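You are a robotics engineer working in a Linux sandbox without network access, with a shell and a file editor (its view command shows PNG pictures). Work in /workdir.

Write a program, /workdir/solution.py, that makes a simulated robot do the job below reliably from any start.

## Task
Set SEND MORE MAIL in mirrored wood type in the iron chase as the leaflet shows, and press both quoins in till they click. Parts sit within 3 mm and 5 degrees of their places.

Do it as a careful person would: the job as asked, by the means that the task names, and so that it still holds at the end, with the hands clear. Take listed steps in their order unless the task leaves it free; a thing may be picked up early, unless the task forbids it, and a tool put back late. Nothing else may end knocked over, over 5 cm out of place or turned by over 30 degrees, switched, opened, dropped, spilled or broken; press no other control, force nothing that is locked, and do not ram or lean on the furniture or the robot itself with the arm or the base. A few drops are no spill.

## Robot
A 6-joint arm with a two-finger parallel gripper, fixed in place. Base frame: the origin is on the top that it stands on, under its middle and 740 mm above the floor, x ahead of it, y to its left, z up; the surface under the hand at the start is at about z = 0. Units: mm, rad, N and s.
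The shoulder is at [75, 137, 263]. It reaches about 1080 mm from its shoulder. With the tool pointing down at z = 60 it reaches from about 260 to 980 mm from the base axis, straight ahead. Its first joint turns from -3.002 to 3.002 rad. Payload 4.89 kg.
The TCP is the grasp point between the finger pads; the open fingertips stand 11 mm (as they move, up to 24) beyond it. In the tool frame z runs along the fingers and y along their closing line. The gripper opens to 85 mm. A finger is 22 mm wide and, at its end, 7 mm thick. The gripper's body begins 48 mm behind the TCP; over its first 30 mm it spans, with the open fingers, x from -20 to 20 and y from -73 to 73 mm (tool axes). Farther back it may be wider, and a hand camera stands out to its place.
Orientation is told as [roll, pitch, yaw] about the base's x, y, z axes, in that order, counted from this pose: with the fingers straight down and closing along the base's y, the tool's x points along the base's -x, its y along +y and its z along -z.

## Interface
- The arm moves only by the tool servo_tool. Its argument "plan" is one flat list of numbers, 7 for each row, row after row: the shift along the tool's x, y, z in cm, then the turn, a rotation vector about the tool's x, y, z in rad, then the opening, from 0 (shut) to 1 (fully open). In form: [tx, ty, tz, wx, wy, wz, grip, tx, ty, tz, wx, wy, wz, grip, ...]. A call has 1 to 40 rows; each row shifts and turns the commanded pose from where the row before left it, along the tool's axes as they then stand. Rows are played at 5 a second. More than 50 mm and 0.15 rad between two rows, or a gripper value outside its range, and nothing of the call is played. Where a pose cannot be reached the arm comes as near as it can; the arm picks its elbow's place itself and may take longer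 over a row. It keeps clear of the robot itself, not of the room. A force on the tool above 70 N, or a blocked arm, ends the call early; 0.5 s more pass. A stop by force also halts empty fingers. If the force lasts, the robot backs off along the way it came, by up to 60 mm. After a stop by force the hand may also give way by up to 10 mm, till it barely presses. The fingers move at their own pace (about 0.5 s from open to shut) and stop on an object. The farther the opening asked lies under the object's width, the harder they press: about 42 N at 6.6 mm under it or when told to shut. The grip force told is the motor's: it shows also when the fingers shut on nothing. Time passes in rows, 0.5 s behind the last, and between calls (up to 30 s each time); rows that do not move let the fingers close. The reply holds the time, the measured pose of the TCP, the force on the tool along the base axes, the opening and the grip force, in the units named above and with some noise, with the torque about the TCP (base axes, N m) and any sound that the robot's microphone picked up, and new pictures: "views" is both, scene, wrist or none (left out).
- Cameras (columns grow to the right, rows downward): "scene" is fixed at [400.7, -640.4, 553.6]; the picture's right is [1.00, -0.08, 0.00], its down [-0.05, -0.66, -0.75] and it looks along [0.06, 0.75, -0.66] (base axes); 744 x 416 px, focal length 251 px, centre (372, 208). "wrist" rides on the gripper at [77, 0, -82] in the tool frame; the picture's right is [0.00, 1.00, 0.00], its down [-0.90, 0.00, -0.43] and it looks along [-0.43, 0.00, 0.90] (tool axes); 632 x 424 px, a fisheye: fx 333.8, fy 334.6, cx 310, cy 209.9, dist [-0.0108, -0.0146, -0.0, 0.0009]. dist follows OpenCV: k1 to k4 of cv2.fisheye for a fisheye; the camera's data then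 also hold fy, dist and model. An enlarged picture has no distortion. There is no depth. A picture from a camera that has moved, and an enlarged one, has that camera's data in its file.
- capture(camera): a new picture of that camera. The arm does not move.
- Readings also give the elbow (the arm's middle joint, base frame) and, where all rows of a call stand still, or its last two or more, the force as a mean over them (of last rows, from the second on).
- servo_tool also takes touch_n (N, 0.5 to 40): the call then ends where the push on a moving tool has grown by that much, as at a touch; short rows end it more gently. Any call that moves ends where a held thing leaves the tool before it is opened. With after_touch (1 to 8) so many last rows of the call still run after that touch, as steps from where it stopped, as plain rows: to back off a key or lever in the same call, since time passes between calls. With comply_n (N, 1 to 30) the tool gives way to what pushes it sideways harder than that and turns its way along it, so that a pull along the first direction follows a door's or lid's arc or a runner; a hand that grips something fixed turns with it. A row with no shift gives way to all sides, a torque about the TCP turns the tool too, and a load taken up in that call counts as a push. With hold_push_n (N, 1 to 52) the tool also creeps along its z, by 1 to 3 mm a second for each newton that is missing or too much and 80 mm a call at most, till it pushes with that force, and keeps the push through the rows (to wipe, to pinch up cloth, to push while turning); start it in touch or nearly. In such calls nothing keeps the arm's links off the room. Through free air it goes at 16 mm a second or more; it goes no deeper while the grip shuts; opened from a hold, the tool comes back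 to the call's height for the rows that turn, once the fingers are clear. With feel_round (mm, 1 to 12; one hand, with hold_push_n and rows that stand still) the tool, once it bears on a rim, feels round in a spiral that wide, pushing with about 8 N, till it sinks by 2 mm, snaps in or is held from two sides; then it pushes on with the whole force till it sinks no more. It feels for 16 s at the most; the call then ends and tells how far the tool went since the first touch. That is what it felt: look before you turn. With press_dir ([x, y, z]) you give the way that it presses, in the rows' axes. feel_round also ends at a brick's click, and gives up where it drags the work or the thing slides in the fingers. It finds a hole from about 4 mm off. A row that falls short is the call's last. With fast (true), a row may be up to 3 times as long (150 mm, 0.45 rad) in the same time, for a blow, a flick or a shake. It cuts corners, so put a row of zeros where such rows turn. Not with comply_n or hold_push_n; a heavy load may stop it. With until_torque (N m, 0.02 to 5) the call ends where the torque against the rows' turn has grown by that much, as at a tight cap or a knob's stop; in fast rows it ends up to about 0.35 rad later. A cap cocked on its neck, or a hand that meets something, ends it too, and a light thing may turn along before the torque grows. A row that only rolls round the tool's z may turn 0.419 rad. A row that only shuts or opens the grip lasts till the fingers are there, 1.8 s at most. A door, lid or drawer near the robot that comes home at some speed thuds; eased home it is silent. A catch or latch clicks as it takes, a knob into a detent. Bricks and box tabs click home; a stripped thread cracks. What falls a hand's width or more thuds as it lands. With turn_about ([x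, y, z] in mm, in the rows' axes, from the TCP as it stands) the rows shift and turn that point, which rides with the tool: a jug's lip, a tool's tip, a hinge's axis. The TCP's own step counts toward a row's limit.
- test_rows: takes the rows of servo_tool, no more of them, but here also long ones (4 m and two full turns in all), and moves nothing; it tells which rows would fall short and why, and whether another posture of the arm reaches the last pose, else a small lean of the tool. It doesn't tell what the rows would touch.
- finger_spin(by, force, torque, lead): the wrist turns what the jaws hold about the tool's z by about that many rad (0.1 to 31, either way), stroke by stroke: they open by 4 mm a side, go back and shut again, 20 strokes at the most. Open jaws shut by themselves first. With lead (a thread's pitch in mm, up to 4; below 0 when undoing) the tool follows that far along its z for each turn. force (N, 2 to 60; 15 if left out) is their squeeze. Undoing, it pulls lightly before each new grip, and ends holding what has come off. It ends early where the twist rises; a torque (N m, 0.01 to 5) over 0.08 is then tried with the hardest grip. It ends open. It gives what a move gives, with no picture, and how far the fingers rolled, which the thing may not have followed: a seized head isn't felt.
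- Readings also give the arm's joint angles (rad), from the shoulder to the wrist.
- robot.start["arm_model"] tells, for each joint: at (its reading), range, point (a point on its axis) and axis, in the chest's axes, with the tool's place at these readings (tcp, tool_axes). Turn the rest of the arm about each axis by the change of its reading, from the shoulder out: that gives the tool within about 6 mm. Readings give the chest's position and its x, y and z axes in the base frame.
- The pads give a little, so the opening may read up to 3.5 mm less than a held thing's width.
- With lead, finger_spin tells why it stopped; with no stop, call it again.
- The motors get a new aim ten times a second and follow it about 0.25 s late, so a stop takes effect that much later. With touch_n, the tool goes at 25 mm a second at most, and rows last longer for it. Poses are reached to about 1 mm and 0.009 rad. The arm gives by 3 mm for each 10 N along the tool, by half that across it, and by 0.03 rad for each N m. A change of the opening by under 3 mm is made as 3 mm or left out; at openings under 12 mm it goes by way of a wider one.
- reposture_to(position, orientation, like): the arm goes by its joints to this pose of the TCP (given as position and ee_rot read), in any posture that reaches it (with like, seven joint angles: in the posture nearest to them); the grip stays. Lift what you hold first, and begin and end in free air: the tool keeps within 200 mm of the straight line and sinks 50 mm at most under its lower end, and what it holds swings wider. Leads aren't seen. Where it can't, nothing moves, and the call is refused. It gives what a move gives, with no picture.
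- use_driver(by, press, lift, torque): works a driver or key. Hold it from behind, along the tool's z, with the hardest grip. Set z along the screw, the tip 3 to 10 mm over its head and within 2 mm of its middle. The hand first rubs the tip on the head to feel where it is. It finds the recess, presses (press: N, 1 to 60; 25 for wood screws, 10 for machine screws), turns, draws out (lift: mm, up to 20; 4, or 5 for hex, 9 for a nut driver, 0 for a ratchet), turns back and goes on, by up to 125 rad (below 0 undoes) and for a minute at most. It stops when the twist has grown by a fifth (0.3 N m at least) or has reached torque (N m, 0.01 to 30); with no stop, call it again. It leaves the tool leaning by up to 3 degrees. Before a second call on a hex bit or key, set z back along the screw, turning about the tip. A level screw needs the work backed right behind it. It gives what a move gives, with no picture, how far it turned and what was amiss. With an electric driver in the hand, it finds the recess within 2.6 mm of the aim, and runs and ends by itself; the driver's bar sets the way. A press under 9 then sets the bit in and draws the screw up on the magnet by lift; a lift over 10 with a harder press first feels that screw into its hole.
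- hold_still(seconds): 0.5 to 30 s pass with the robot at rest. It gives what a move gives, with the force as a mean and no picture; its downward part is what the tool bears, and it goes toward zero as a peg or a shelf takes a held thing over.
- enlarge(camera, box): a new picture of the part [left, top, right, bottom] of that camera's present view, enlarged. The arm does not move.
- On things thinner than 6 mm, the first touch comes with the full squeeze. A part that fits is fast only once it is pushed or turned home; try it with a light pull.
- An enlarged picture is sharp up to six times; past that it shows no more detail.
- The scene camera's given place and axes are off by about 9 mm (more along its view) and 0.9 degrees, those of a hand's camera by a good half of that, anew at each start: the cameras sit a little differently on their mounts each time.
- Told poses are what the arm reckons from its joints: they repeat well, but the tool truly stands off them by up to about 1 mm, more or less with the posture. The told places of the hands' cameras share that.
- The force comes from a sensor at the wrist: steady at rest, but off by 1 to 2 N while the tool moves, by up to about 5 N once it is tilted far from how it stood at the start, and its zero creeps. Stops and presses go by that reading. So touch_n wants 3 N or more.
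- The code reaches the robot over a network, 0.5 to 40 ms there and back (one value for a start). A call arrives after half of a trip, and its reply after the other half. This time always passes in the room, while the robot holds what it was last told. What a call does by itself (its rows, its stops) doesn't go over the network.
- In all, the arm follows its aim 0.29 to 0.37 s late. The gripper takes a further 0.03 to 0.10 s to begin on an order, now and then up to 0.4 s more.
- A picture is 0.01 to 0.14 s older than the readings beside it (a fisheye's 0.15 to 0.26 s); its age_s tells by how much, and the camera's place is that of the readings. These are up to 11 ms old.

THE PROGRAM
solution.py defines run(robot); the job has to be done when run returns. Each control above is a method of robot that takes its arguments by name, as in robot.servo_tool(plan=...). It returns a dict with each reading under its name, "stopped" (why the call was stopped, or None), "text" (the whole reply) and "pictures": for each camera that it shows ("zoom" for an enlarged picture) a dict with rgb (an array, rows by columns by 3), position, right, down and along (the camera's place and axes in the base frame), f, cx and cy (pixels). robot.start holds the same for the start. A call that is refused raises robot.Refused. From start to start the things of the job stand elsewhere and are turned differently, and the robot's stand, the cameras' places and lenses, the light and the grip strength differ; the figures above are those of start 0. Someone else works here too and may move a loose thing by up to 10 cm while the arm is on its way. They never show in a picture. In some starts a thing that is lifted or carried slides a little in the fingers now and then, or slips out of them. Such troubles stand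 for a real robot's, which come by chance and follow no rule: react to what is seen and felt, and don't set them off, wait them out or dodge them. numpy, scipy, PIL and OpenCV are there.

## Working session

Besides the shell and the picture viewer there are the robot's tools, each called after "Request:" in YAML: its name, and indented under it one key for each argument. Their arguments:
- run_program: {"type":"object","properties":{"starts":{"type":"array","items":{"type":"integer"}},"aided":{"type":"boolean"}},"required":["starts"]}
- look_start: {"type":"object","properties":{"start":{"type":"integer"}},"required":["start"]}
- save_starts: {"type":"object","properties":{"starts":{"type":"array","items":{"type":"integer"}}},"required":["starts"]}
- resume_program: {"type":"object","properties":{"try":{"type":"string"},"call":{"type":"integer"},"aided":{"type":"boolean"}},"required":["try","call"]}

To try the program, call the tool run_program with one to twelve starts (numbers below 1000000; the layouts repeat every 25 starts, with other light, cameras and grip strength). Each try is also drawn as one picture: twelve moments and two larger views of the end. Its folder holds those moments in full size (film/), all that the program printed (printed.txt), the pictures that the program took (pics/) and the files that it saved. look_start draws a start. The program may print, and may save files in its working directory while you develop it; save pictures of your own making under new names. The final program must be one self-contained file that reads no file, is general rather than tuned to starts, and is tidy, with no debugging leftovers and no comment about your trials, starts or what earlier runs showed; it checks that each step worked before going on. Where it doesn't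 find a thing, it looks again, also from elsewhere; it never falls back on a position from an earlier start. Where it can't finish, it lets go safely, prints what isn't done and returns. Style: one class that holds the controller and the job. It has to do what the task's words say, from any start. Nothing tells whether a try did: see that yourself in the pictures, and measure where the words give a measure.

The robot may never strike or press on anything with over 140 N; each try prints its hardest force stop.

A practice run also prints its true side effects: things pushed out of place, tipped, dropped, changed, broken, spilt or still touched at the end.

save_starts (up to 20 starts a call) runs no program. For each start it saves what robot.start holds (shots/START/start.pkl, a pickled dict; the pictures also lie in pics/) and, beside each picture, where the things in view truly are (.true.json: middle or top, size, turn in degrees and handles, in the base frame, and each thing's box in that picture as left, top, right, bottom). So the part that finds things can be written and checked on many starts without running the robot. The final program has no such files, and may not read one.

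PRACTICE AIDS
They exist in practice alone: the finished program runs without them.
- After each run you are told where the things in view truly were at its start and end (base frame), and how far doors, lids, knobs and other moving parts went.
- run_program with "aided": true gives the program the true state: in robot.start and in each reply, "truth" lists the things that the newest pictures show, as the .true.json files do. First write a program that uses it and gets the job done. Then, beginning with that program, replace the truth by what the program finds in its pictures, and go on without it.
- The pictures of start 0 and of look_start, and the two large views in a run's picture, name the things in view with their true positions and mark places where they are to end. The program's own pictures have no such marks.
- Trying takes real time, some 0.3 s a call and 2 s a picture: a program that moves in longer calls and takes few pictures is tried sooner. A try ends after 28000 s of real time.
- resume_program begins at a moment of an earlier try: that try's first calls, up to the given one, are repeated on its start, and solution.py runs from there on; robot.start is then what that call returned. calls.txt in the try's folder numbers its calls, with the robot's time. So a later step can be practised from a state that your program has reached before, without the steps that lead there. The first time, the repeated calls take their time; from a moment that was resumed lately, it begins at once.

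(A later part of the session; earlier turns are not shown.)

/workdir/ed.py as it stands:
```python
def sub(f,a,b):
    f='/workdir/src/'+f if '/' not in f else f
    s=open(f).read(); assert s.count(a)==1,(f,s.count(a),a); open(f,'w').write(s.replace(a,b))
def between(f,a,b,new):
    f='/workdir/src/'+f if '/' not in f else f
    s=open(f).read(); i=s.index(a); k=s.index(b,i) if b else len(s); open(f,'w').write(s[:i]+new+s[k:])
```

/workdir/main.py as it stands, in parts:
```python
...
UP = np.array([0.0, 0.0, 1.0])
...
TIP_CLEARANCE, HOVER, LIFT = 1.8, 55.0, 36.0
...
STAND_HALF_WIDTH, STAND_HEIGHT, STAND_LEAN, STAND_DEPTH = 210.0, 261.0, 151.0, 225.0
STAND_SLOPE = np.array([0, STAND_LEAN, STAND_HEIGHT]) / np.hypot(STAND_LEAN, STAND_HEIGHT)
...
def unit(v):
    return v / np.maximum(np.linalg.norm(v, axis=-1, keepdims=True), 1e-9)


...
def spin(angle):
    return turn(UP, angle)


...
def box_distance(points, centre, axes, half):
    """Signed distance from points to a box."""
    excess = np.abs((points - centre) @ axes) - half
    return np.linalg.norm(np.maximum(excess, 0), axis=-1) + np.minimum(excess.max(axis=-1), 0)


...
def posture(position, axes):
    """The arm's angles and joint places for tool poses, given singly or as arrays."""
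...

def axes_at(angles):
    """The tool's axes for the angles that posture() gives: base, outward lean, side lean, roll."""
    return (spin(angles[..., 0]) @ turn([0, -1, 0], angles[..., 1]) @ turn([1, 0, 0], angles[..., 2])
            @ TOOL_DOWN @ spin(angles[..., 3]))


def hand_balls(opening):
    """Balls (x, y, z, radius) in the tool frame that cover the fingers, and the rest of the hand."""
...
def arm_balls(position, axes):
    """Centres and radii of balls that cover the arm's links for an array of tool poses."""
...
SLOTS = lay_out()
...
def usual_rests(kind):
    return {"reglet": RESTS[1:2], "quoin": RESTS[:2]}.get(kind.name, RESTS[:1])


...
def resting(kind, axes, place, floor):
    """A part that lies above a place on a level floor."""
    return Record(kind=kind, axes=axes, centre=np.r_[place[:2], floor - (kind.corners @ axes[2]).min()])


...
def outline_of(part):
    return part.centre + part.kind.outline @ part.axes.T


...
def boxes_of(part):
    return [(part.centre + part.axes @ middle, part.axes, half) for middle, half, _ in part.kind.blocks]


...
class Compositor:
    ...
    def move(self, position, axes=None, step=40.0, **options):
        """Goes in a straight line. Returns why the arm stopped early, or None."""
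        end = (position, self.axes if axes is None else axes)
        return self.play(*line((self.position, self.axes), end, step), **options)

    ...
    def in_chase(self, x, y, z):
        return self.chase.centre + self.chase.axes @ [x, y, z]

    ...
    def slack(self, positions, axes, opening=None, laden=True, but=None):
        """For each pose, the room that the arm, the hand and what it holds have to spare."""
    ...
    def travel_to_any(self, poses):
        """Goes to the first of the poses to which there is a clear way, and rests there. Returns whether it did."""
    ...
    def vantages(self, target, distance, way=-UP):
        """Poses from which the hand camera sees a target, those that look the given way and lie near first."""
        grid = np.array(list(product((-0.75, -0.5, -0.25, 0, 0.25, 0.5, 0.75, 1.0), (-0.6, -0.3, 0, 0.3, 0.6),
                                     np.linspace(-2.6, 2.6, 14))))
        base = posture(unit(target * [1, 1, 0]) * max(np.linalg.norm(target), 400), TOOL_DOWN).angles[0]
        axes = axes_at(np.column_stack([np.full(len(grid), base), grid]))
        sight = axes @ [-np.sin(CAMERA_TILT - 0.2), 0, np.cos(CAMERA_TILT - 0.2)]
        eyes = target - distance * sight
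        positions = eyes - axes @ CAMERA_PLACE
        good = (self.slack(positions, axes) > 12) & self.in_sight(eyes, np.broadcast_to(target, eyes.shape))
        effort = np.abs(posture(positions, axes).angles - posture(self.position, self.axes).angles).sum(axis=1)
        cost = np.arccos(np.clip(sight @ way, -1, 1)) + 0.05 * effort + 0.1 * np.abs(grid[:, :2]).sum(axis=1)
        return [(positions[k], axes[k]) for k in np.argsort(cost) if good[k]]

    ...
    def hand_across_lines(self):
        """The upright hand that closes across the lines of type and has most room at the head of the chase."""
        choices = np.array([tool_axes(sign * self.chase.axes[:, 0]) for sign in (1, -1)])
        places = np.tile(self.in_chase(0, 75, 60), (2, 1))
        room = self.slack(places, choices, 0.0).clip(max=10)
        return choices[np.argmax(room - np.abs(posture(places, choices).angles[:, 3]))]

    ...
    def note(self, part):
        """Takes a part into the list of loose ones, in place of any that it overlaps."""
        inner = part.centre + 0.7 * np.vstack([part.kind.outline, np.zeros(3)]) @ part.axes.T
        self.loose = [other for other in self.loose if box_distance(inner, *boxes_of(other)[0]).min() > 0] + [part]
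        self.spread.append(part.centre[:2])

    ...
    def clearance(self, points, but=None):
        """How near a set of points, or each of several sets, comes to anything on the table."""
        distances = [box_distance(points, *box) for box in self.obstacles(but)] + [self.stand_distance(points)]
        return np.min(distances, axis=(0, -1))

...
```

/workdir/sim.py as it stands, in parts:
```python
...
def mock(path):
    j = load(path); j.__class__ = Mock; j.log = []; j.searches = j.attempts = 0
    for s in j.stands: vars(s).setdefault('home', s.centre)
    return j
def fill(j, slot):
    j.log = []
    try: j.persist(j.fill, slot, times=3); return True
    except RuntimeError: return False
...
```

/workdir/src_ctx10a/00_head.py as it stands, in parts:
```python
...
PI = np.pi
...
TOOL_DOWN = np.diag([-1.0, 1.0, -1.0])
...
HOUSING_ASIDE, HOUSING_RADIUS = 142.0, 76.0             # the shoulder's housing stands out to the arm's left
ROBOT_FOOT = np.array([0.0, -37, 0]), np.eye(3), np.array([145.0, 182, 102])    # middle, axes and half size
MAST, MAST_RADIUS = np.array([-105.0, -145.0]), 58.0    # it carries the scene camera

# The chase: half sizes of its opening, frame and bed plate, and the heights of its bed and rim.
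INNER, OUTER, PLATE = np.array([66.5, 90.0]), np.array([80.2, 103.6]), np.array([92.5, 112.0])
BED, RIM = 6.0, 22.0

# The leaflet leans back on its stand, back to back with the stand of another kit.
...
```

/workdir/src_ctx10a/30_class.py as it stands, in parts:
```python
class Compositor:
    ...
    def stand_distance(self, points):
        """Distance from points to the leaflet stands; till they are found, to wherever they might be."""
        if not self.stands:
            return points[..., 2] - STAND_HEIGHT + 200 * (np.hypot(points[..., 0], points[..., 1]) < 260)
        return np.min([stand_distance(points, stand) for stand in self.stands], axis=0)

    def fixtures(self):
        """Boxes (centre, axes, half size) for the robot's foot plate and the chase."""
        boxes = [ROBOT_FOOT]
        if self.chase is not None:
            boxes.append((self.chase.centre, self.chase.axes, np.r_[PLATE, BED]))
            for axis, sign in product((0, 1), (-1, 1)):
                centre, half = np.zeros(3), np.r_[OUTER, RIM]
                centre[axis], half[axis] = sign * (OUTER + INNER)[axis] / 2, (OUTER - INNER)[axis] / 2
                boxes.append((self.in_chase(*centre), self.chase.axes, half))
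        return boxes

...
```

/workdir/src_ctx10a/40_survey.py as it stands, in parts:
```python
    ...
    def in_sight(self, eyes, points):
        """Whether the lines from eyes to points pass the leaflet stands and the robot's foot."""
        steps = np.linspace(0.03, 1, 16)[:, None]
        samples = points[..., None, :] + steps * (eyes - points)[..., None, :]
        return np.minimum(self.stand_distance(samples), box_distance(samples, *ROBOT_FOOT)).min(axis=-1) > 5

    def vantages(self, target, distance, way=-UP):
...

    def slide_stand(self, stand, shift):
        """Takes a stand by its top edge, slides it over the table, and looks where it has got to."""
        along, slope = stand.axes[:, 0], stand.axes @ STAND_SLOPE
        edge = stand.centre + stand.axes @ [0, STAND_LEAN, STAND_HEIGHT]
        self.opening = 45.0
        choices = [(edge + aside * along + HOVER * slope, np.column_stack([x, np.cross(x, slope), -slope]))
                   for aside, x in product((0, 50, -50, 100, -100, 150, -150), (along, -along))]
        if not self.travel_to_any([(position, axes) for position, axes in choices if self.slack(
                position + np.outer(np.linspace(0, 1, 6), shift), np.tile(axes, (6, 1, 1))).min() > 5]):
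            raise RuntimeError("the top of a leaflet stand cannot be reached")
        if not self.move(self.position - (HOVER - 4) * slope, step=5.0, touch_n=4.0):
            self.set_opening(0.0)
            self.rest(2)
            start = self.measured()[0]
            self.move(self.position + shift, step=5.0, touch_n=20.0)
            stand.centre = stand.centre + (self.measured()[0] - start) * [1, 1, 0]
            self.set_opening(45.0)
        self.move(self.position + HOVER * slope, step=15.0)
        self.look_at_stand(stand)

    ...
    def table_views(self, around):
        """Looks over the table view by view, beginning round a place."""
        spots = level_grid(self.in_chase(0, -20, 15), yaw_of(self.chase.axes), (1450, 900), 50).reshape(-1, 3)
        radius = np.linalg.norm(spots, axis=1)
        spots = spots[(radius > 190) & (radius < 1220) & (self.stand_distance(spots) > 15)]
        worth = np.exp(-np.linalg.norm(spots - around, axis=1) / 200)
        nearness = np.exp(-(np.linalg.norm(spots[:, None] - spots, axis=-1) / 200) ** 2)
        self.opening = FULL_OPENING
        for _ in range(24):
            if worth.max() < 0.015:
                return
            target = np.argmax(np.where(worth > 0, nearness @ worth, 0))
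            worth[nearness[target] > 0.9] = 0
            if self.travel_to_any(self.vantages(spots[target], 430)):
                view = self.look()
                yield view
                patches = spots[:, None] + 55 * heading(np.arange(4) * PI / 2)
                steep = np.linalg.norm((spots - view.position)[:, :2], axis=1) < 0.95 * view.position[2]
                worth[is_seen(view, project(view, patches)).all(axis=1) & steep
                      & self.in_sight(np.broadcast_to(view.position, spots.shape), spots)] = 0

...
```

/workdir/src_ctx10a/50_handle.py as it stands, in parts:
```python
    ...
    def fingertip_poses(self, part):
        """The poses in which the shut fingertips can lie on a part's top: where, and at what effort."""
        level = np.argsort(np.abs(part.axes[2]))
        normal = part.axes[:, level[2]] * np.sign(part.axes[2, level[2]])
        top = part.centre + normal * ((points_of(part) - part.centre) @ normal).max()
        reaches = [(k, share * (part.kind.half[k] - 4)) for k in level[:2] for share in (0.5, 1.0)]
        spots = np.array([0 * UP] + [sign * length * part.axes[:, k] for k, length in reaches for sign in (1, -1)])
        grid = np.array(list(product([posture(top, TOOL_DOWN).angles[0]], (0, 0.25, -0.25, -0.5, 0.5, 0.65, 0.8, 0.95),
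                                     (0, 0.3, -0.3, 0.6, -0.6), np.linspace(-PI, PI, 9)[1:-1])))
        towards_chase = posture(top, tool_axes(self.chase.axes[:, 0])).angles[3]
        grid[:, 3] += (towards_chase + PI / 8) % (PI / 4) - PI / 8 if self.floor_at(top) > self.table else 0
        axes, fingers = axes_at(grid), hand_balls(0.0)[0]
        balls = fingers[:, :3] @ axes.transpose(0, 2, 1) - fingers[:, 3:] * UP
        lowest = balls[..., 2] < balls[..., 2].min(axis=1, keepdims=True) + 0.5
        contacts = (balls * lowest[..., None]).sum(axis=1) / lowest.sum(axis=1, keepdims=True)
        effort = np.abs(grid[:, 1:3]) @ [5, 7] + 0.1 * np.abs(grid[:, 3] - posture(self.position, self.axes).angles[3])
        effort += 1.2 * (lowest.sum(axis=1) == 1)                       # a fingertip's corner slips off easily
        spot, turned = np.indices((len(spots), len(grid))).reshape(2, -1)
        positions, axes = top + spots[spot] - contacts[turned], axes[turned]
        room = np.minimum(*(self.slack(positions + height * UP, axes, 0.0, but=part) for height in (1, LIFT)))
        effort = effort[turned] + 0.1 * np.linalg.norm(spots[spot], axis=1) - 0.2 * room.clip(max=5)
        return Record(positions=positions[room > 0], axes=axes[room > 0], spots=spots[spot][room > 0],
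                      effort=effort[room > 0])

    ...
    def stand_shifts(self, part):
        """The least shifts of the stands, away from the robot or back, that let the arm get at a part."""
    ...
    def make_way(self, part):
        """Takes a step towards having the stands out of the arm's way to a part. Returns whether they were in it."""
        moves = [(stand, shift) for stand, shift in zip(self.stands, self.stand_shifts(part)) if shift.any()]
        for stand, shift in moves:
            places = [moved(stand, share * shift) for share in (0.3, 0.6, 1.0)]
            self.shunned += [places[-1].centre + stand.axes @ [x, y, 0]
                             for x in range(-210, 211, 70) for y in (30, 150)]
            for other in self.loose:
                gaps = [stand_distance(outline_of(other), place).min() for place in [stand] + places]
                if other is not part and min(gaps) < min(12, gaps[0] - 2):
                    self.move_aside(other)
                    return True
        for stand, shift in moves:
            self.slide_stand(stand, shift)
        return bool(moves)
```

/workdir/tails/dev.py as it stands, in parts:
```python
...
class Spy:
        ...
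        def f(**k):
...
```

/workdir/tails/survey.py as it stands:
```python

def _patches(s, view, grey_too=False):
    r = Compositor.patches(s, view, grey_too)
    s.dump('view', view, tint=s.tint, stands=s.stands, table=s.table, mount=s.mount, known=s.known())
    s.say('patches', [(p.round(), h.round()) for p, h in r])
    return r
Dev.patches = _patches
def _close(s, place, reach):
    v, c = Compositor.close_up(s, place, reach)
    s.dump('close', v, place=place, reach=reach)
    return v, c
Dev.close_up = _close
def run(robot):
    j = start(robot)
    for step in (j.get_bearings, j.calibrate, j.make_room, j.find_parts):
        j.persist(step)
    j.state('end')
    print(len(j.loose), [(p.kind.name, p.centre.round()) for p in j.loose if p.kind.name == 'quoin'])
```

View /workdir/v/b.png

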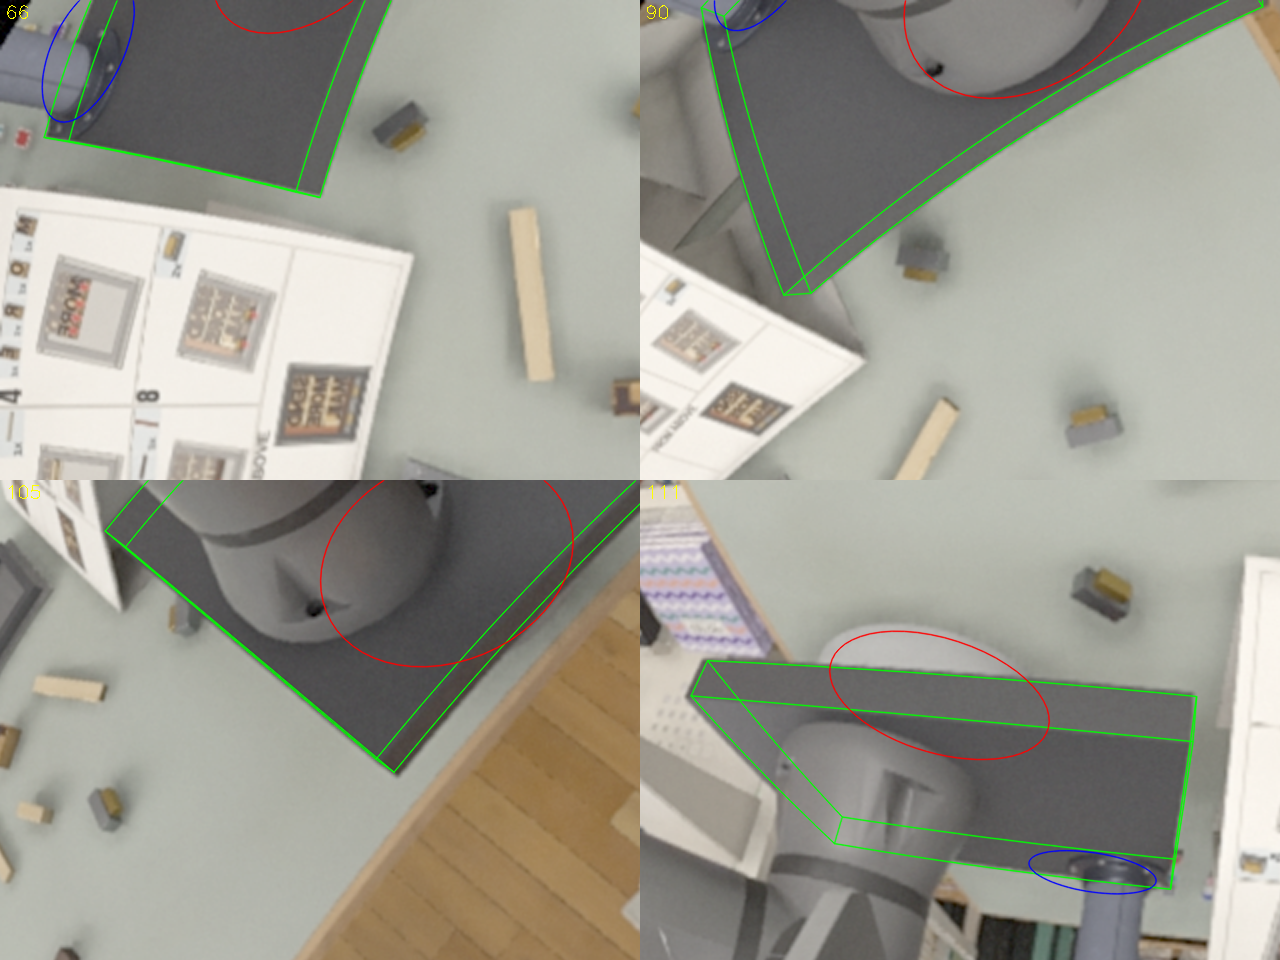

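View /workdir/v/a.png

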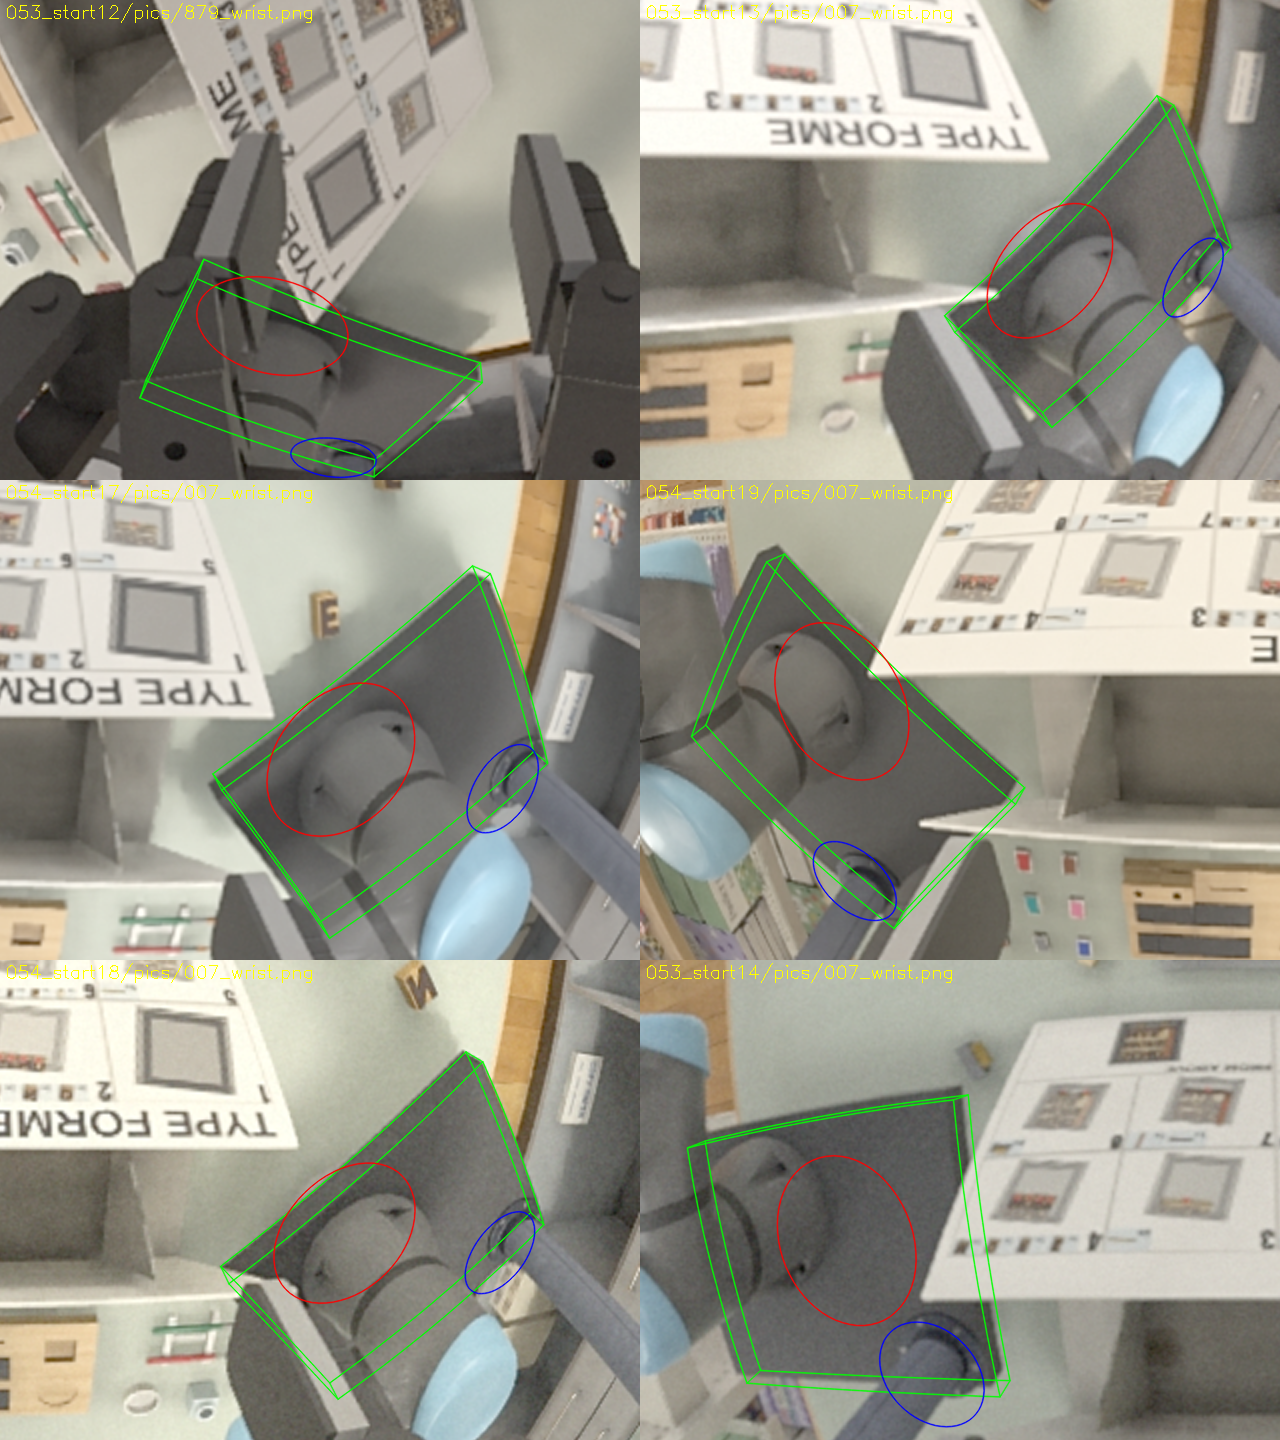

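```bash
cd /workdir && cat ed.py && python - <<'EOF'
from ed import *
sub('00_head.py','''ROBOT_FOOT = np.array([0.0, -37, 0]), np.eye(3), np.array([145.0, 182, 102])    # middle, axes and half size
MAST, MAST_RADIUS = np.array([-105.0, -145.0]), 58.0    # it carries the scene camera
''','''MAST, MAST_RADIUS = np.array([-105.0, -145.0]), 58.0    # it carries the scene camera

# The robot stands on a plate that overhangs its pedestal. Boxes are given by middle, axes and half size.
ROBOT_FOOT = [(np.array([12.5, -46, 85]), np.eye(3), np.array([139.5, 173, 17])),
              (np.array([0.0, 0, 35]), np.eye(3), np.array([105.0, 105, 35]))]
''')
sub('30_class.py','''        """Boxes (centre, axes, half size) for the robot's foot plate and the chase."""
        boxes = [ROBOT_FOOT]
''','''        """Boxes for the robot's foot and the chase."""
        boxes = list(ROBOT_FOOT)
''')
sub('40_survey.py','''        steps = np.linspace(0.03, 1, 16)[:, None]
        samples = points[..., None, :] + steps * (eyes - points)[..., None, :]
        return np.minimum(self.stand_distance(samples), box_distance(samples, *ROBOT_FOOT)).min(axis=-1) > 5
''','''        steps = np.linspace(0.17, 1, 24)[:, None] ** 2
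        samples = points[..., None, :] + steps * (eyes - points)[..., None, :]
        distances = [self.stand_distance(samples)] + [box_distance(samples, *box) for box in ROBOT_FOOT]
        return np.min(distances, axis=(0, -1)) > 5
''')
sub('40_survey.py','(radius > 190) & (radius < 1220)','(radius > 170) & (radius < 1220)')
sub('50_handle.py','''        grid = np.array(list(product([posture(top, TOOL_DOWN).angles[0]], (0, 0.25, -0.25, -0.5, 0.5, 0.65, 0.8, 0.95),
                                     (0, 0.3, -0.3, 0.6, -0.6), np.linspace(-PI, PI, 9)[1:-1])))
''','''        leans = (0, 0.25, -0.25, -0.5, 0.5, 0.65, 0.8, 0.95, -0.75, -1.0)
        grid = np.array(list(product([posture(top, TOOL_DOWN).angles[0]], leans, (0, 0.3, -0.3, 0.6, -0.6),
                                     np.linspace(-PI, PI, 9)[1:-1])))
''')
EOF
./build.sh tails/survey.py; cat sim.py | head -60
```

```text
def sub(f,a,b):
    f='/workdir/src/'+f if '/' not in f else f
    s=open(f).read(); assert s.count(a)==1,(f,s.count(a),a); open(f,'w').write(s.replace(a,b))
def between(f,a,b,new):
    f='/workdir/src/'+f if '/' not in f else f
    s=open(f).read(); i=s.index(a); k=s.index(b,i) if b else len(s); open(f,'w').write(s[:i]+new+s[k:])
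"""Offline mock of the physical steps: runs the real planning logic."""
from off import *
import copy
class Mock(Compositor):
    class robot: Refused = KeyError
    def play(s, positions, axes, **k): s.position, s.axes = positions[-1], axes[-1]; s.reading = dict(position=s.position, opening=s.opening)
    def measured(s): return s.position, s.axes
    def look_again(s, p): return p
    def look_at_stand(s, stand):
        lens = None; ok = any(s.vantages(stand.centre + stand.axes @ [0, 30, 100], d) for d in (480, 420)); s.log.append('look' + str(ok)); return True
    def pick(s, part, grip):
        s.opening = grip.opening; s.travel(grip.position - HOVER * grip.axes[:, 2], grip.axes); s.forget(part)
        s.held = in_hand(part, grip); s.held.grip = grip; s.opening = grip.width; s.position = grip.position + LIFT * UP; s.attempts = 0; return True
    def check_held(s): pass
    def lay_down(s, pos, ax):
        s.travel(pos + LIFT * UP, ax); held, s.held = s.held, None; s.log.append('shift-' + held.kind.name[:4])
        s.note(resting(held.kind, levelled(ax @ held.axes), pos + ax @ held.centre, s.table)); s.position = pos - HOVER * ax[:, 2]
    def set_part(s, slot):
        end = s.held.grip.end; s.travel(end[0] + 10 * UP, end[1]); s.held = None; s.position = end[0] + 30 * UP; s.forme[slot.number] = s.in_slot(slot)
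    def drag(s, pose, shift):
        s.opening = 0.0; s.travel(pose[0] + LIFT * UP, pose[1]); s.position = s.position + shift; s.log.append(f'drag{np.linalg.norm(shift):.0f}'); return shift
    def slide_stand(s, stand, shift):
        s.log.append(f'slide{[x is stand for x in s.stands].index(True)}:{(shift @ s.chase.axes)[0]:.0f}'); super().slide_stand(stand, shift)
    def look_for(s, kind, around): s.loose.append(s.gone); s.log.append('refind')
    def lose(s, part, reason): s.gone = part; super().lose(part, reason)
    def check_surplus(s): pass
    def fell_into_line(s, *a): return False
    def get_clear(s): pass
    def on_trouble(s, t): s.log.append('!' + str(t)[:40])
def mock(path):
    j = load(path); j.__class__ = Mock; j.log = []; j.searches = j.attempts = 0
    for s in j.stands: vars(s).setdefault('home', s.centre)
    return j
def fill(j, slot):
    j.log = []
    try: j.persist(j.fill, slot, times=3); return True
    except RuntimeError: return False
if __name__ == '__main__':
  if sys.argv[1] == 'full':
    for path in sys.argv[2:]:
        j = mock(f'runs/{path}/state_s00.pkl'); T = time.time(); print(path)
        for slot in SLOTS:
            if not [p for p in j.loose if p.kind is slot.kind]: print('  no', slot.kind.name); continue
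            ok = fill(j, slot)
            if not ok or any(not l.startswith('shift') for l in j.log) or len(j.log) > 2: print('  ', slot.number, slot.kind.name, ok, j.log, flush=True)
        j.log = []; j.put_stands_back(); print('  back', j.log, round(time.time() - T), 's')
  else:
    n, RMIN, RMAX = map(int, sys.argv[1].split(","))
    for path in sys.argv[2:]:
        j0 = mock(f'runs/{path}/state_s00.pkl'); rng = np.random.default_rng(5); T = time.time(); bad = drags = slides = k = 0
        while k < n:
            slot = SLOTS[rng.choice([5, 12, 4, 16, 17, 15, 14])]
            loc = np.r_[rng.uniform(-520, 520), rng.uniform(-380, 280), 0]; c = j0.in_chase(*loc); r = np.linalg.norm(c)
            if np.linalg.norm(loc) > 520 or not RMIN < r < RMAX or (loc[0] > 0) == bool(slot.kind.face) and abs(loc[0]) > 200: continue
            part = resting(slot.kind, spin(rng.uniform(0, 6.3)) @ usual_rests(slot.kind)[-1], c, j0.table)
            j = copy.copy(j0); j.stands = [copy.copy(s) for s in j0.stands]; j.shunned = []; j.forme = {}; j.spread = list(j0.spread)
            j.loose = [p for p in j0.loose if p.kind is not slot.kind and box_distance(outline_of(part), *boxes_of(p)[0]).min() > 25]
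            if j.clearance(outline_of(part)) < 15: continue
            k += 1; j.note(part); j.position, j.axes = j.in_chase(0, -60, 120), j.hand_across_lines()
            slot = [s for s in SLOTS if s.kind is slot.kind][0]
```

```bash
cd /workdir && cat > t46.py <<'EOF'
from sim import *
j0 = mock(sys.argv[1]); rng = np.random.default_rng(1); N=int(sys.argv[2]); k=0
j0.random=np.random.default_rng(0)
T=time.time()
while k<N:
    slot = SLOTS[rng.choice([5, 12, 4, 16, 17, 15, 14])]
    c=np.r_[rng.uniform(90,230), rng.uniform(-260,160),0]
    if k==0: slot=SLOTS[17]; c=np.array([161,-155.,0])
    if not 190<np.linalg.norm(c)<290: continue
    part = resting(slot.kind, spin(rng.uniform(0, 6.3) if k else -0.9) @ usual_rests(slot.kind)[-1], c, j0.table)
    j = copy.copy(j0); j.stands = [copy.copy(s) for s in j0.stands]; j.shunned = []; j.forme = {}; j.spread = list(j0.spread)
    j.loose = [p for p in j0.loose if p.kind is not slot.kind and box_distance(outline_of(part), *boxes_of(p)[0]).min() > 25]
    if j.clearance(outline_of(part)) < 15: continue
    k += 1; j.note(part); j.position, j.axes = j.in_chase(0, -60, 120), j.hand_across_lines()
    slot = [s for s in SLOTS if s.kind is slot.kind][0]
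    t=time.time(); v=len(j.vantages(part.centre,430)); ok=fill(j,slot)
    print(slot.kind.name, c[:2].round(), 'vant',v, ok, j.log[:7], round(time.time()-t), flush=True)
EOF
timeout 560 python t46.py runs/056_start20/state_end.pkl 30
```

```text
quoin [ 161. -155.] vant 209 True ['drag40', 'shift-quoi', 'shift-quoi'] 8
foot strip [ 223. -129.] vant 262 True ['shift-foot'] 1
spacer [ 146. -175.] vant 172 True ['shift-spac'] 1
M [ 195. -142.] vant 241 True ['shift-M'] 1
M [225.  44.] vant 238 True ['shift-M'] 1
spacer [ 129. -193.] vant 109 False ['slide0:-40', '!the top of a leaflet stand cannot be rea', 'slide0:-40', '!the top of a leaflet stand cannot be rea', 'slide0:-40', '!the top of a leaflet stand cannot be rea'] 6
foot strip [199.  -3.] vant 233 True ['shift-foot'] 1
side strip [ 173. -151.] vant 224 True ['shift-side'] 2
side strip [211. 108.] vant 220 True ['shift-side'] 1
I [191.  91.] vant 214 True ['shift-I'] 2
foot strip [206. 112.] vant 218 True ['shift-foot'] 1
I [ 206. -191.] vant 257 True ['shift-I'] 1
quoin [178.  80.] vant 206 True ['shift-quoi'] 1
spacer [117. 158.] vant 174 True ['shift-spac'] 2
quoin [172.  93.] vant 202 True ['shift-quoi', 'shift-quoi'] 6
quoin [ 105. -175.] vant 49 False ['slide0:-20', '!the top of a leaflet stand cannot be rea', 'slide0:-20', '!the top of a leaflet stand cannot be rea', 'slide0:-40', '!the top of a leaflet stand cannot be rea'] 5
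spacer [226.  65.] vant 235 True ['shift-spac'] 1
quoin [196.  -9.] vant 231 True ['shift-quoi', 'shift-quoi'] 4
quoin [ 120. -204.] vant 74 False ['slide0:-60', '!the top of a leaflet stand cannot be rea', 'slide0:-60', '!the top of a leaflet stand cannot be rea', 'slide0:-60', '!the top of a leaflet stand cannot be rea'] 5
quoin [ 145. -163.] vant 171 False ['slide0:-20', '!the top of a leaflet stand cannot be rea', 'slide0:-20', '!the top of a leaflet stand cannot be rea', 'slide0:-20', '!the top of a leaflet stand cannot be rea'] 5
I [145. 149.] vant 191 True ['shift-I'] 2
side strip [ 163. -130.] vant 207 True ['drag12', 'shift-side'] 4
quoin [ 222. -175.] vant 260 True ['drag22', 'shift-quoi', 'shift-quoi'] 6
foot strip [ 226. -140.] vant 258 True ['drag12', 'shift-foot'] 4
spacer [175.  79.] vant 204 True ['shift-spac'] 1
spacer [ 108. -167.] vant 56 False ['slide0:-20', '!the top of a leaflet stand cannot be rea', 'slide0:-20', '!the top of a leaflet stand cannot be rea', 'slide0:-20', '!the top of a leaflet stand cannot be rea'] 6
foot strip [211.  48.] vant 223 True ['shift-foot'] 1
side strip [ 190. -144.] vant 238 True ['shift-side'] 1
I [  96. -187.] vant 38 False ['slide0:-40', '!the top of a leaflet stand cannot be rea', 'slide0:-40', '!the top of a leaflet stand cannot be rea', 'slide0:-40', '!the top of a leaflet stand cannot be rea'] 6
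quoin [153. 142.] vant 194 True ['shift-quoi', 'shift-quoi'] 8
```

```bash
cd /workdir && cat > t47.py <<'EOF'
from sim import *
j = mock('runs/056_start20/state_end.pkl'); j.random=np.random.default_rng(0)
stand=j.stands[0]; print(stand.centre, stand.axes, j.stands[1].centre)
along, slope = stand.axes[:, 0], stand.axes @ STAND_SLOPE
edge = stand.centre + stand.axes @ [0, STAND_LEAN, STAND_HEIGHT]
j.opening=45.
for aside, x in product((0, 50, -50, 100, -100, 150, -150), (along, -along)):
    p,a=edge + aside * along + HOVER * slope, np.column_stack([x, np.cross(x, slope), -slope])
    c,r,w=arm_balls(p[None],a[None]); po=posture(p,a)
    print(aside,p,j.slack(p[None],a[None]),np.degrees(po.angles),po.works,po.span.round(), (j.stand_distance(c[0])-r).min().round(), (j.stand_distance(c[0])-r).argmin(), (np.linalg.norm(c[0,:,:2]-MAST,axis=1)-MAST_RADIUS-r).min().round(), (np.linalg.norm(c[0,:,:2]-MAST,axis=1)-MAST_RADIUS-r).argmin())
EOF
python t47.py
```

```text
[ 202.3 -447.7    0. ] [[-0. -1.  0.]
 [ 1. -0.  0.]
 [ 0.  0.  1.]] [-214.8 -469.8   -0.2]
0 [  23.7 -449.1  308.6] [-52.3] [-125.6  -18.8   23.9  -40.1] True 463.0 114.0 45 -45.0 26
0 [  23.7 -449.1  308.6] [-52.3] [-125.6  -18.8   23.9  139.9] True 463.0 114.0 45 -45.0 26
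50 [  23.4 -399.1  308.6] [-82.2] [-129.7  -20.4   22.5  -44.2] True 428.0 109.0 0 -75.0 27
50 [  23.4 -399.1  308.6] [-82.2] [-129.7  -20.4   22.5  135.8] True 428.0 109.0 0 -75.0 27
-50 [  24.1 -499.1  308.6] [-37.5] [-122.2  -17.4   24.9  -36.6] True 500.0 114.0 45 -31.0 23
-50 [  24.1 -499.1  308.6] [-37.5] [-122.2  -17.4   24.9  143.4] True 500.0 114.0 45 -31.0 23
100 [  23.  -349.1  308.6] [-102.] [-134.7  -22.3   20.7  -49.3] True 397.0 98.0 0 -95.0 29
100 [  23.  -349.1  308.6] [-102.] [-134.7  -22.3   20.7  130.7] True 397.0 98.0 0 -95.0 29
-100 [  24.5 -549.1  308.6] [-46.] [-119.4  -16.1   25.7  -33.6] True 540.0 114.0 45 -39.0 21
-100 [  24.5 -549.1  308.6] [-46.] [-119.4  -16.1   25.7  146.4] True 540.0 114.0 45 -39.0 21
150 [  22.6 -299.1  308.6] [-127.4] [-141.1  -24.4   18.1  -55.5] True 370.0 84.0 0 -120.0 30
150 [  22.6 -299.1  308.6] [-127.4] [-141.1  -24.4   18.1  124.5] True 370.0 84.0 0 -120.0 30
-150 [  24.9 -599.1  308.6] [-47.9] [-117.1  -15.    26.4  -31. ] True 581.0 114.0 45 -41.0 20
-150 [  24.9 -599.1  308.6] [-47.9] [-117.1  -15.    26.4  149. ] True 581.0 114.0 45 -41.0 20
```

```bash
cd /workdir && python - <<'EOF'
from ed import *
between('40_survey.py','    def slide_stand(self','        if not self.move(self.position - (HOVER - 4)','''    def stand_grips(self, stand, shift):
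        """Poses above a stand's top edge from which the hand can take it along by a shift."""
        along, slope = stand.axes[:, 0], stand.axes @ STAND_SLOPE
        edge = stand.centre + stand.axes @ [0, STAND_LEAN, STAND_HEIGHT]
        choices = [(edge + aside * along + HOVER * slope, np.column_stack([x, np.cross(x, slope), -slope]))
                   for aside, x in product((0, 50, -50, 100, -100, 150, -150), (along, -along))]
        return [(position, axes) for position, axes in choices if self.slack(
            position + np.outer(np.linspace(0, 1, 6), shift), np.tile(axes, (6, 1, 1)), 45.0).min() > 5]

    def slide_stand(self, stand, shift):
        """Takes a stand by its top edge, slides it over the table, and looks where it has got to."""
        self.opening, slope = 45.0, stand.axes @ STAND_SLOPE
        if not self.travel_to_any(self.stand_grips(stand, shift)):
            raise RuntimeError("the top of a leaflet stand cannot be reached")
''')
sub('50_handle.py','''        moves = [(stand, shift) for stand, shift in zip(self.stands, self.stand_shifts(part)) if shift.any()]
''','''        moves = [(stand, shift) for stand, shift in zip(self.stands, self.stand_shifts(part))
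                 if shift.any() and self.stand_grips(stand, shift)]
''')
EOF
./build.sh tails/survey.py
cat > t48.py <<'EOF'
from sim import *
j = mock('runs/056_start20/state_end.pkl'); j.random=np.random.default_rng(0); j.loose=[]
j.opening=0.
# deepest fingertip reach under the plate for several tip heights
grid=np.array(list(product([0],np.arange(-1.4,0,0.1),np.arange(-1,1.01,0.1),np.arange(-2.9,2.95,0.2))))
for y in (-200,-160):
  for z in (9,16,23):
    for x in range(150,60,-6):
        top=np.array([x,y,z+0.]); grid[:,0]=posture(top,TOOL_DOWN).angles[0]
        ax=axes_at(grid); f=hand_balls(0.)[0]; b=f[:,:3]@ax.transpose(0,2,1)-f[:,3:]*UP
        low=b[np.arange(len(b)),b[...,2].argmin(1)]
        pos=top-low
        ok=np.minimum(j.slack(pos+UP,ax,0.),j.slack(pos+8*UP,ax,0.))>0
        if not ok.any(): break
        last=(x,ok.sum(),np.degrees(grid[ok][:,1:]).min(0),np.degrees(grid[ok][:,1:]).max(0))
    print(y,z,last,flush=True)
EOF
python t48.py
```

```text
-200 9 (144, np.int64(2), array([-11.5, -57.3, -17.2]), array([ -5.7, -57.3, 166.2]))
-200 16 (150, np.int64(35), array([ -28.6,  -57.3, -166.2]), array([ -5.7, -45.8, 166.2]))
-200 23 (150, np.int64(46), array([ -28.6,  -57.3, -166.2]), array([ -5.7, -45.8, 166.2]))
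-160 9 (144, np.int64(24), array([ -11.5,  -57.3, -143.2]), array([ -5.7, -45.8,  85.9]))
-160 16 (144, np.int64(18), array([ -11.5,  -57.3, -143.2]), array([ -5.7, -51.6,  85.9]))
-160 23 (144, np.int64(11), array([ -11.5,  -57.3, -108.9]), array([ -5.7, -57.3,  85.9]))
```

```bash
cd /workdir && sed -i 's/grid\[:,0\]=posture(top,TOOL_DOWN).angles\[0\]/grid[:,0]=posture(unit(top*[1,1,0])*400,TOOL_DOWN).angles[0]/' t48.py && python t48.py
```

```text
-200 9 (138, np.int64(5), array([  -5.7,  -57.3, -108.9]), array([ -5.7, -57.3, -51.6]))
-200 16 (138, np.int64(9), array([-17.2, -57.3, -97.4]), array([ -5.7, -57.3, -63. ]))
-200 23 (138, np.int64(2), array([-17.2, -57.3, -85.9]), array([ -5.7, -57.3, -74.5]))
-160 9 (120, np.int64(8), array([-45.8, -57.3, -63. ]), array([-28.6, -57.3, -40.1]))
-160 16 (126, np.int64(6), array([-57.3, -57.3, -51.6]), array([-40.1, -57.3, -28.6]))
-160 23 (132, np.int64(16), array([-74.5, -57.3, -63. ]), array([-34.4, -57.3, -28.6]))
```

```bash
cd /workdir && sed -i 's/rng.uniform(90,230), rng.uniform(-260,160)/rng.uniform(115,185), rng.uniform(-225,-60)/' t46.py && cp main.py mainA.py && python - <<'EOF'
s=open('main.py').read()
a='grid = np.array(list(product([posture(top, TOOL_DOWN).angles[0]], leans,'
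assert a in s
open('mainB.py','w').write(s.replace(a,'grid = np.array(list(product([posture(unit(top) * max(np.linalg.norm(top), 400), TOOL_DOWN).angles[0]], leans,'))
EOF
mkdir -p vb && cp mainB.py vb/main.py && cp off.py sim.py t46.py vb/ && (cd vb && timeout 560 python t46.py ../runs/056_start20/state_end.pkl 22 > ../b.txt 2>&1 &) ; timeout 560 python t46.py runs/056_start20/state_end.pkl 22 > a.txt 2>&1; sleep 20; cut -c1-150 a.txt; echo; cut -c1-150 b.txt
```

```text
quoin [ 161. -155.] vant 209 True ['drag40', 'shift-quoi', 'shift-quoi'] 9
foot strip [ 181. -174.] vant 233 True ['shift-foot'] 1
I [ 144. -134.] vant 166 True ['shift-I'] 1
side strip [ 168. -136.] vant 213 True ['shift-side'] 1
foot strip [ 136. -150.] vant 140 True ['drag40', 'shift-foot'] 6
side strip [ 143. -191.] vant 156 True ['shift-side'] 1
M [ 135. -145.] vant 129 True ['shift-M'] 3
side strip [ 182. -105.] vant 218 True ['drag22', 'shift-side'] 7
foot strip [ 175. -127.] vant 216 True ['drag70', 'shift-foot'] 21
reglet [ 151. -141.] vant 190 False ['!the reglet can be neither gripped nor sl', 'refind', '!the reglet can be neither gripped nor sl', 'refind', '!t
M [ 170. -193.] vant 219 True ['shift-M'] 2
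quoin [ 176. -147.] vant 225 True ['shift-quoi'] 0
I [ 173. -178.] vant 234 True ['shift-I'] 1
spacer [ 126. -145.] vant 101 False ['!the spacer can be neither gripped nor sl', 'refind', '!the spacer can be neither gripped nor sl', 'refind', '!t
spacer [ 145. -128.] vant 165 True ['shift-spac'] 1
foot strip [179. -89.] vant 221 True ['shift-foot'] 1
quoin [ 161. -184.] vant 207 True ['shift-quoi', 'shift-quoi'] 1
I [ 127. -163.] vant 99 False ['!the I can be neither gripped nor slid', 'refind', '!the I can be neither gripped nor slid', 'refind', '!the I can be 
M [ 128. -160.] vant 103 False ['!the M can be neither gripped nor slid', 'refind', '!the M can be neither gripped nor slid', 'refind', '!the M can be
quoin [ 133. -156.] vant 127 False ['!the quoin can be neither gripped nor sli', 'refind', '!the quoin can be neither gripped nor sli', 'refind', '!th
quoin [ 161. -154.] vant 206 True ['drag40', 'shift-quoi', 'shift-quoi'] 14
reglet [ 172. -169.] vant 224 True ['shift-regl', 'shift-regl'] 1

quoin [ 161. -155.] vant 209 True ['drag40', 'shift-quoi', 'shift-quoi'] 9
foot strip [ 181. -174.] vant 233 True ['shift-foot'] 1
I [ 144. -134.] vant 166 True ['shift-I'] 1
side strip [ 168. -136.] vant 213 True ['shift-side'] 0
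foot strip [ 136. -150.] vant 140 True ['drag40', 'shift-foot'] 6
side strip [ 143. -191.] vant 156 True ['shift-side'] 2
M [ 135. -145.] vant 129 True ['shift-M'] 2
side strip [ 182. -105.] vant 218 True ['drag22', 'shift-side'] 7
foot strip [ 175. -127.] vant 216 True ['drag70', 'shift-foot'] 21
reglet [ 151. -141.] vant 190 False ['!the reglet can be neither gripped nor sl', 'refind', '!the reglet can be neither gripped nor sl', 'refind', '!t
M [ 170. -193.] vant 219 True ['shift-M'] 2
quoin [ 176. -147.] vant 225 True ['shift-quoi'] 0
I [ 173. -178.] vant 234 True ['shift-I'] 1
spacer [ 126. -145.] vant 101 False ['!the spacer can be neither gripped nor sl', 'refind', '!the spacer can be neither gripped nor sl', 'refind', '!t
spacer [ 145. -128.] vant 165 True ['shift-spac'] 1
foot strip [179. -89.] vant 221 True ['shift-foot'] 1
quoin [ 161. -184.] vant 207 True ['shift-quoi', 'shift-quoi'] 1
I [ 127. -163.] vant 99 False ['!the I can be neither gripped nor slid', 'refind', '!the I can be neither gripped nor slid', 'refind', '!the I can be 
M [ 128. -160.] vant 103 False ['!the M can be neither gripped nor slid', 'refind', '!the M can be neither gripped nor slid', 'refind', '!the M can be
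quoin [ 133. -156.] vant 127 False ['!the quoin can be neither gripped nor sli', 'refind', '!the quoin can be neither gripped nor sli', 'refind', '!th
quoin [ 161. -154.] vant 206 True ['drag40', 'shift-quoi', 'shift-quoi'] 15
reglet [ 172. -169.] vant 224 True ['shift-regl', 'shift-regl'] 1
```

```bash
cd /workdir && python - <<'EOF'
from ed import *
sub('50_handle.py','''        leans = (0, 0.25, -0.25, -0.5, 0.5, 0.65, 0.8, 0.95, -0.75, -1.0)
        grid = np.array(list(product([posture(top, TOOL_DOWN).angles[0]], leans, (0, 0.3, -0.3, 0.6, -0.6),
                                     np.linspace(-PI, PI, 9)[1:-1])))
''','''        grid = np.array(list(product([bearing_of(top)], (0, 0.25, -0.25, -0.5, 0.5, 0.65, 0.8, 0.95, -0.75),
                                     (0, 0.3, -0.3, 0.6, -0.6, -0.95), np.linspace(-PI, PI, 9)[1:-1])))
''')
sub('10_math.py','''def axes_at(angles):''','''def bearing_of(place):
    """The angle of the arm's first joint when it works at a place."""
    return posture(unit(place * [1, 1, 0]) * max(np.linalg.norm(place[:2]), 400), TOOL_DOWN).angles[0]


def axes_at(angles):''')
sub('40_survey.py','''        base = posture(unit(target * [1, 1, 0]) * max(np.linalg.norm(target), 400), TOOL_DOWN).angles[0]
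        axes = axes_at(np.column_stack([np.full(len(grid), base), grid]))
''','''        axes = axes_at(np.column_stack([np.full(len(grid), bearing_of(target)), grid]))
''')
EOF
grep -n "TOOL_DOWN).angles\[0\]" src/*.py; ./build.sh tails/survey.py; cp main.py vb/main.py; sed -i 's/product(\[bearing_of(top)\]/product([posture(top, TOOL_DOWN).angles[0]]/' vb/main.py;  (cd vb && timeout 560 python t46.py ../runs/056_start20/state_end.pkl 22 > ../b.txt 2>&1 &) ; timeout 560 python t46.py runs/056_start20/state_end.pkl 22 > a.txt 2>&1; sleep 20; paste <(cut -c1-75 a.txt) <(cut -c1-95 b.txt | sed 's/.*vant [0-9]*//')
```

```text
src/10_math.py:88:    return posture(unit(place * [1, 1, 0]) * max(np.linalg.norm(place[:2]), 400), TOOL_DOWN).angles[0]
src/40_survey.py:148:        base = posture(self.chase.centre, TOOL_DOWN).angles[0]
src/40_survey.py:175:        base = posture(self.chase.centre, TOOL_DOWN).angles[0]
src/50_handle.py:308:        base = posture(part.centre, TOOL_DOWN).angles[0]
quoin [ 161. -155.] vant 209 True ['drag40', 'shift-quoi', 'shift-quoi'] 9	 True ['drag40', 'shift-quoi', 'shift-quoi'] 10
foot strip [ 181. -174.] vant 233 True ['shift-foot'] 1	 True ['shift-foot'] 1
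I [ 144. -134.] vant 166 True ['shift-I'] 1	 True ['shift-I'] 1
side strip [ 168. -136.] vant 213 True ['shift-side'] 1	 True ['shift-side'] 1
foot strip [ 136. -150.] vant 140 True ['drag40', 'shift-foot'] 6	 True ['drag40', 'shift-foot'] 6
side strip [ 143. -191.] vant 156 True ['shift-side'] 2	 True ['shift-side'] 4
M [ 135. -145.] vant 129 True ['shift-M'] 2	 True ['shift-M'] 2
side strip [ 182. -105.] vant 218 True ['drag22', 'shift-side'] 7	 True ['drag22', 'shift-side'] 7
foot strip [ 175. -127.] vant 216 True ['drag70', 'shift-foot'] 22	 True ['drag70', 'shift-foot'] 21
reglet [ 151. -141.] vant 190 False ['!the reglet can be neither gripped no	 False ['!the reglet can be neither gripped nor sl', 'refind', '!t
M [ 170. -193.] vant 219 True ['shift-M'] 2	 True ['shift-M'] 1
quoin [ 176. -147.] vant 225 True ['shift-quoi'] 0	 True ['shift-quoi'] 0
I [ 173. -178.] vant 234 True ['shift-I'] 1	 True ['shift-I'] 1
spacer [ 126. -145.] vant 101 False ['!the spacer can be neither gripped no	 False ['!the spacer can be neither gripped nor sl', 'refind', '!t
spacer [ 145. -128.] vant 165 True ['shift-spac'] 1	 True ['shift-spac'] 1
foot strip [179. -89.] vant 221 True ['shift-foot'] 1	 True ['shift-foot'] 1
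quoin [ 161. -184.] vant 207 True ['shift-quoi', 'shift-quoi'] 1	 True ['shift-quoi', 'shift-quoi'] 1
I [ 127. -163.] vant 99 False ['!the I can be neither gripped nor slid', 'r	 False ['!the I can be neither gripped nor slid', 'refind', '!the I can 
M [ 128. -160.] vant 103 False ['!the M can be neither gripped nor slid', '	 False ['!the M can be neither gripped nor slid', 'refind', '!the M can
quoin [ 133. -156.] vant 127 False ['!the quoin can be neither gripped nor 	 False ['!the quoin can be neither gripped nor sli', 'refind', '!th
quoin [ 161. -154.] vant 206 True ['drag40', 'shift-quoi', 'shift-quoi'] 15	 True ['drag40', 'shift-quoi', 'shift-quoi'] 16
reglet [ 172. -169.] vant 224 True ['shift-regl', 'shift-regl'] 1	 True ['shift-regl', 'shift-regl'] 1
```

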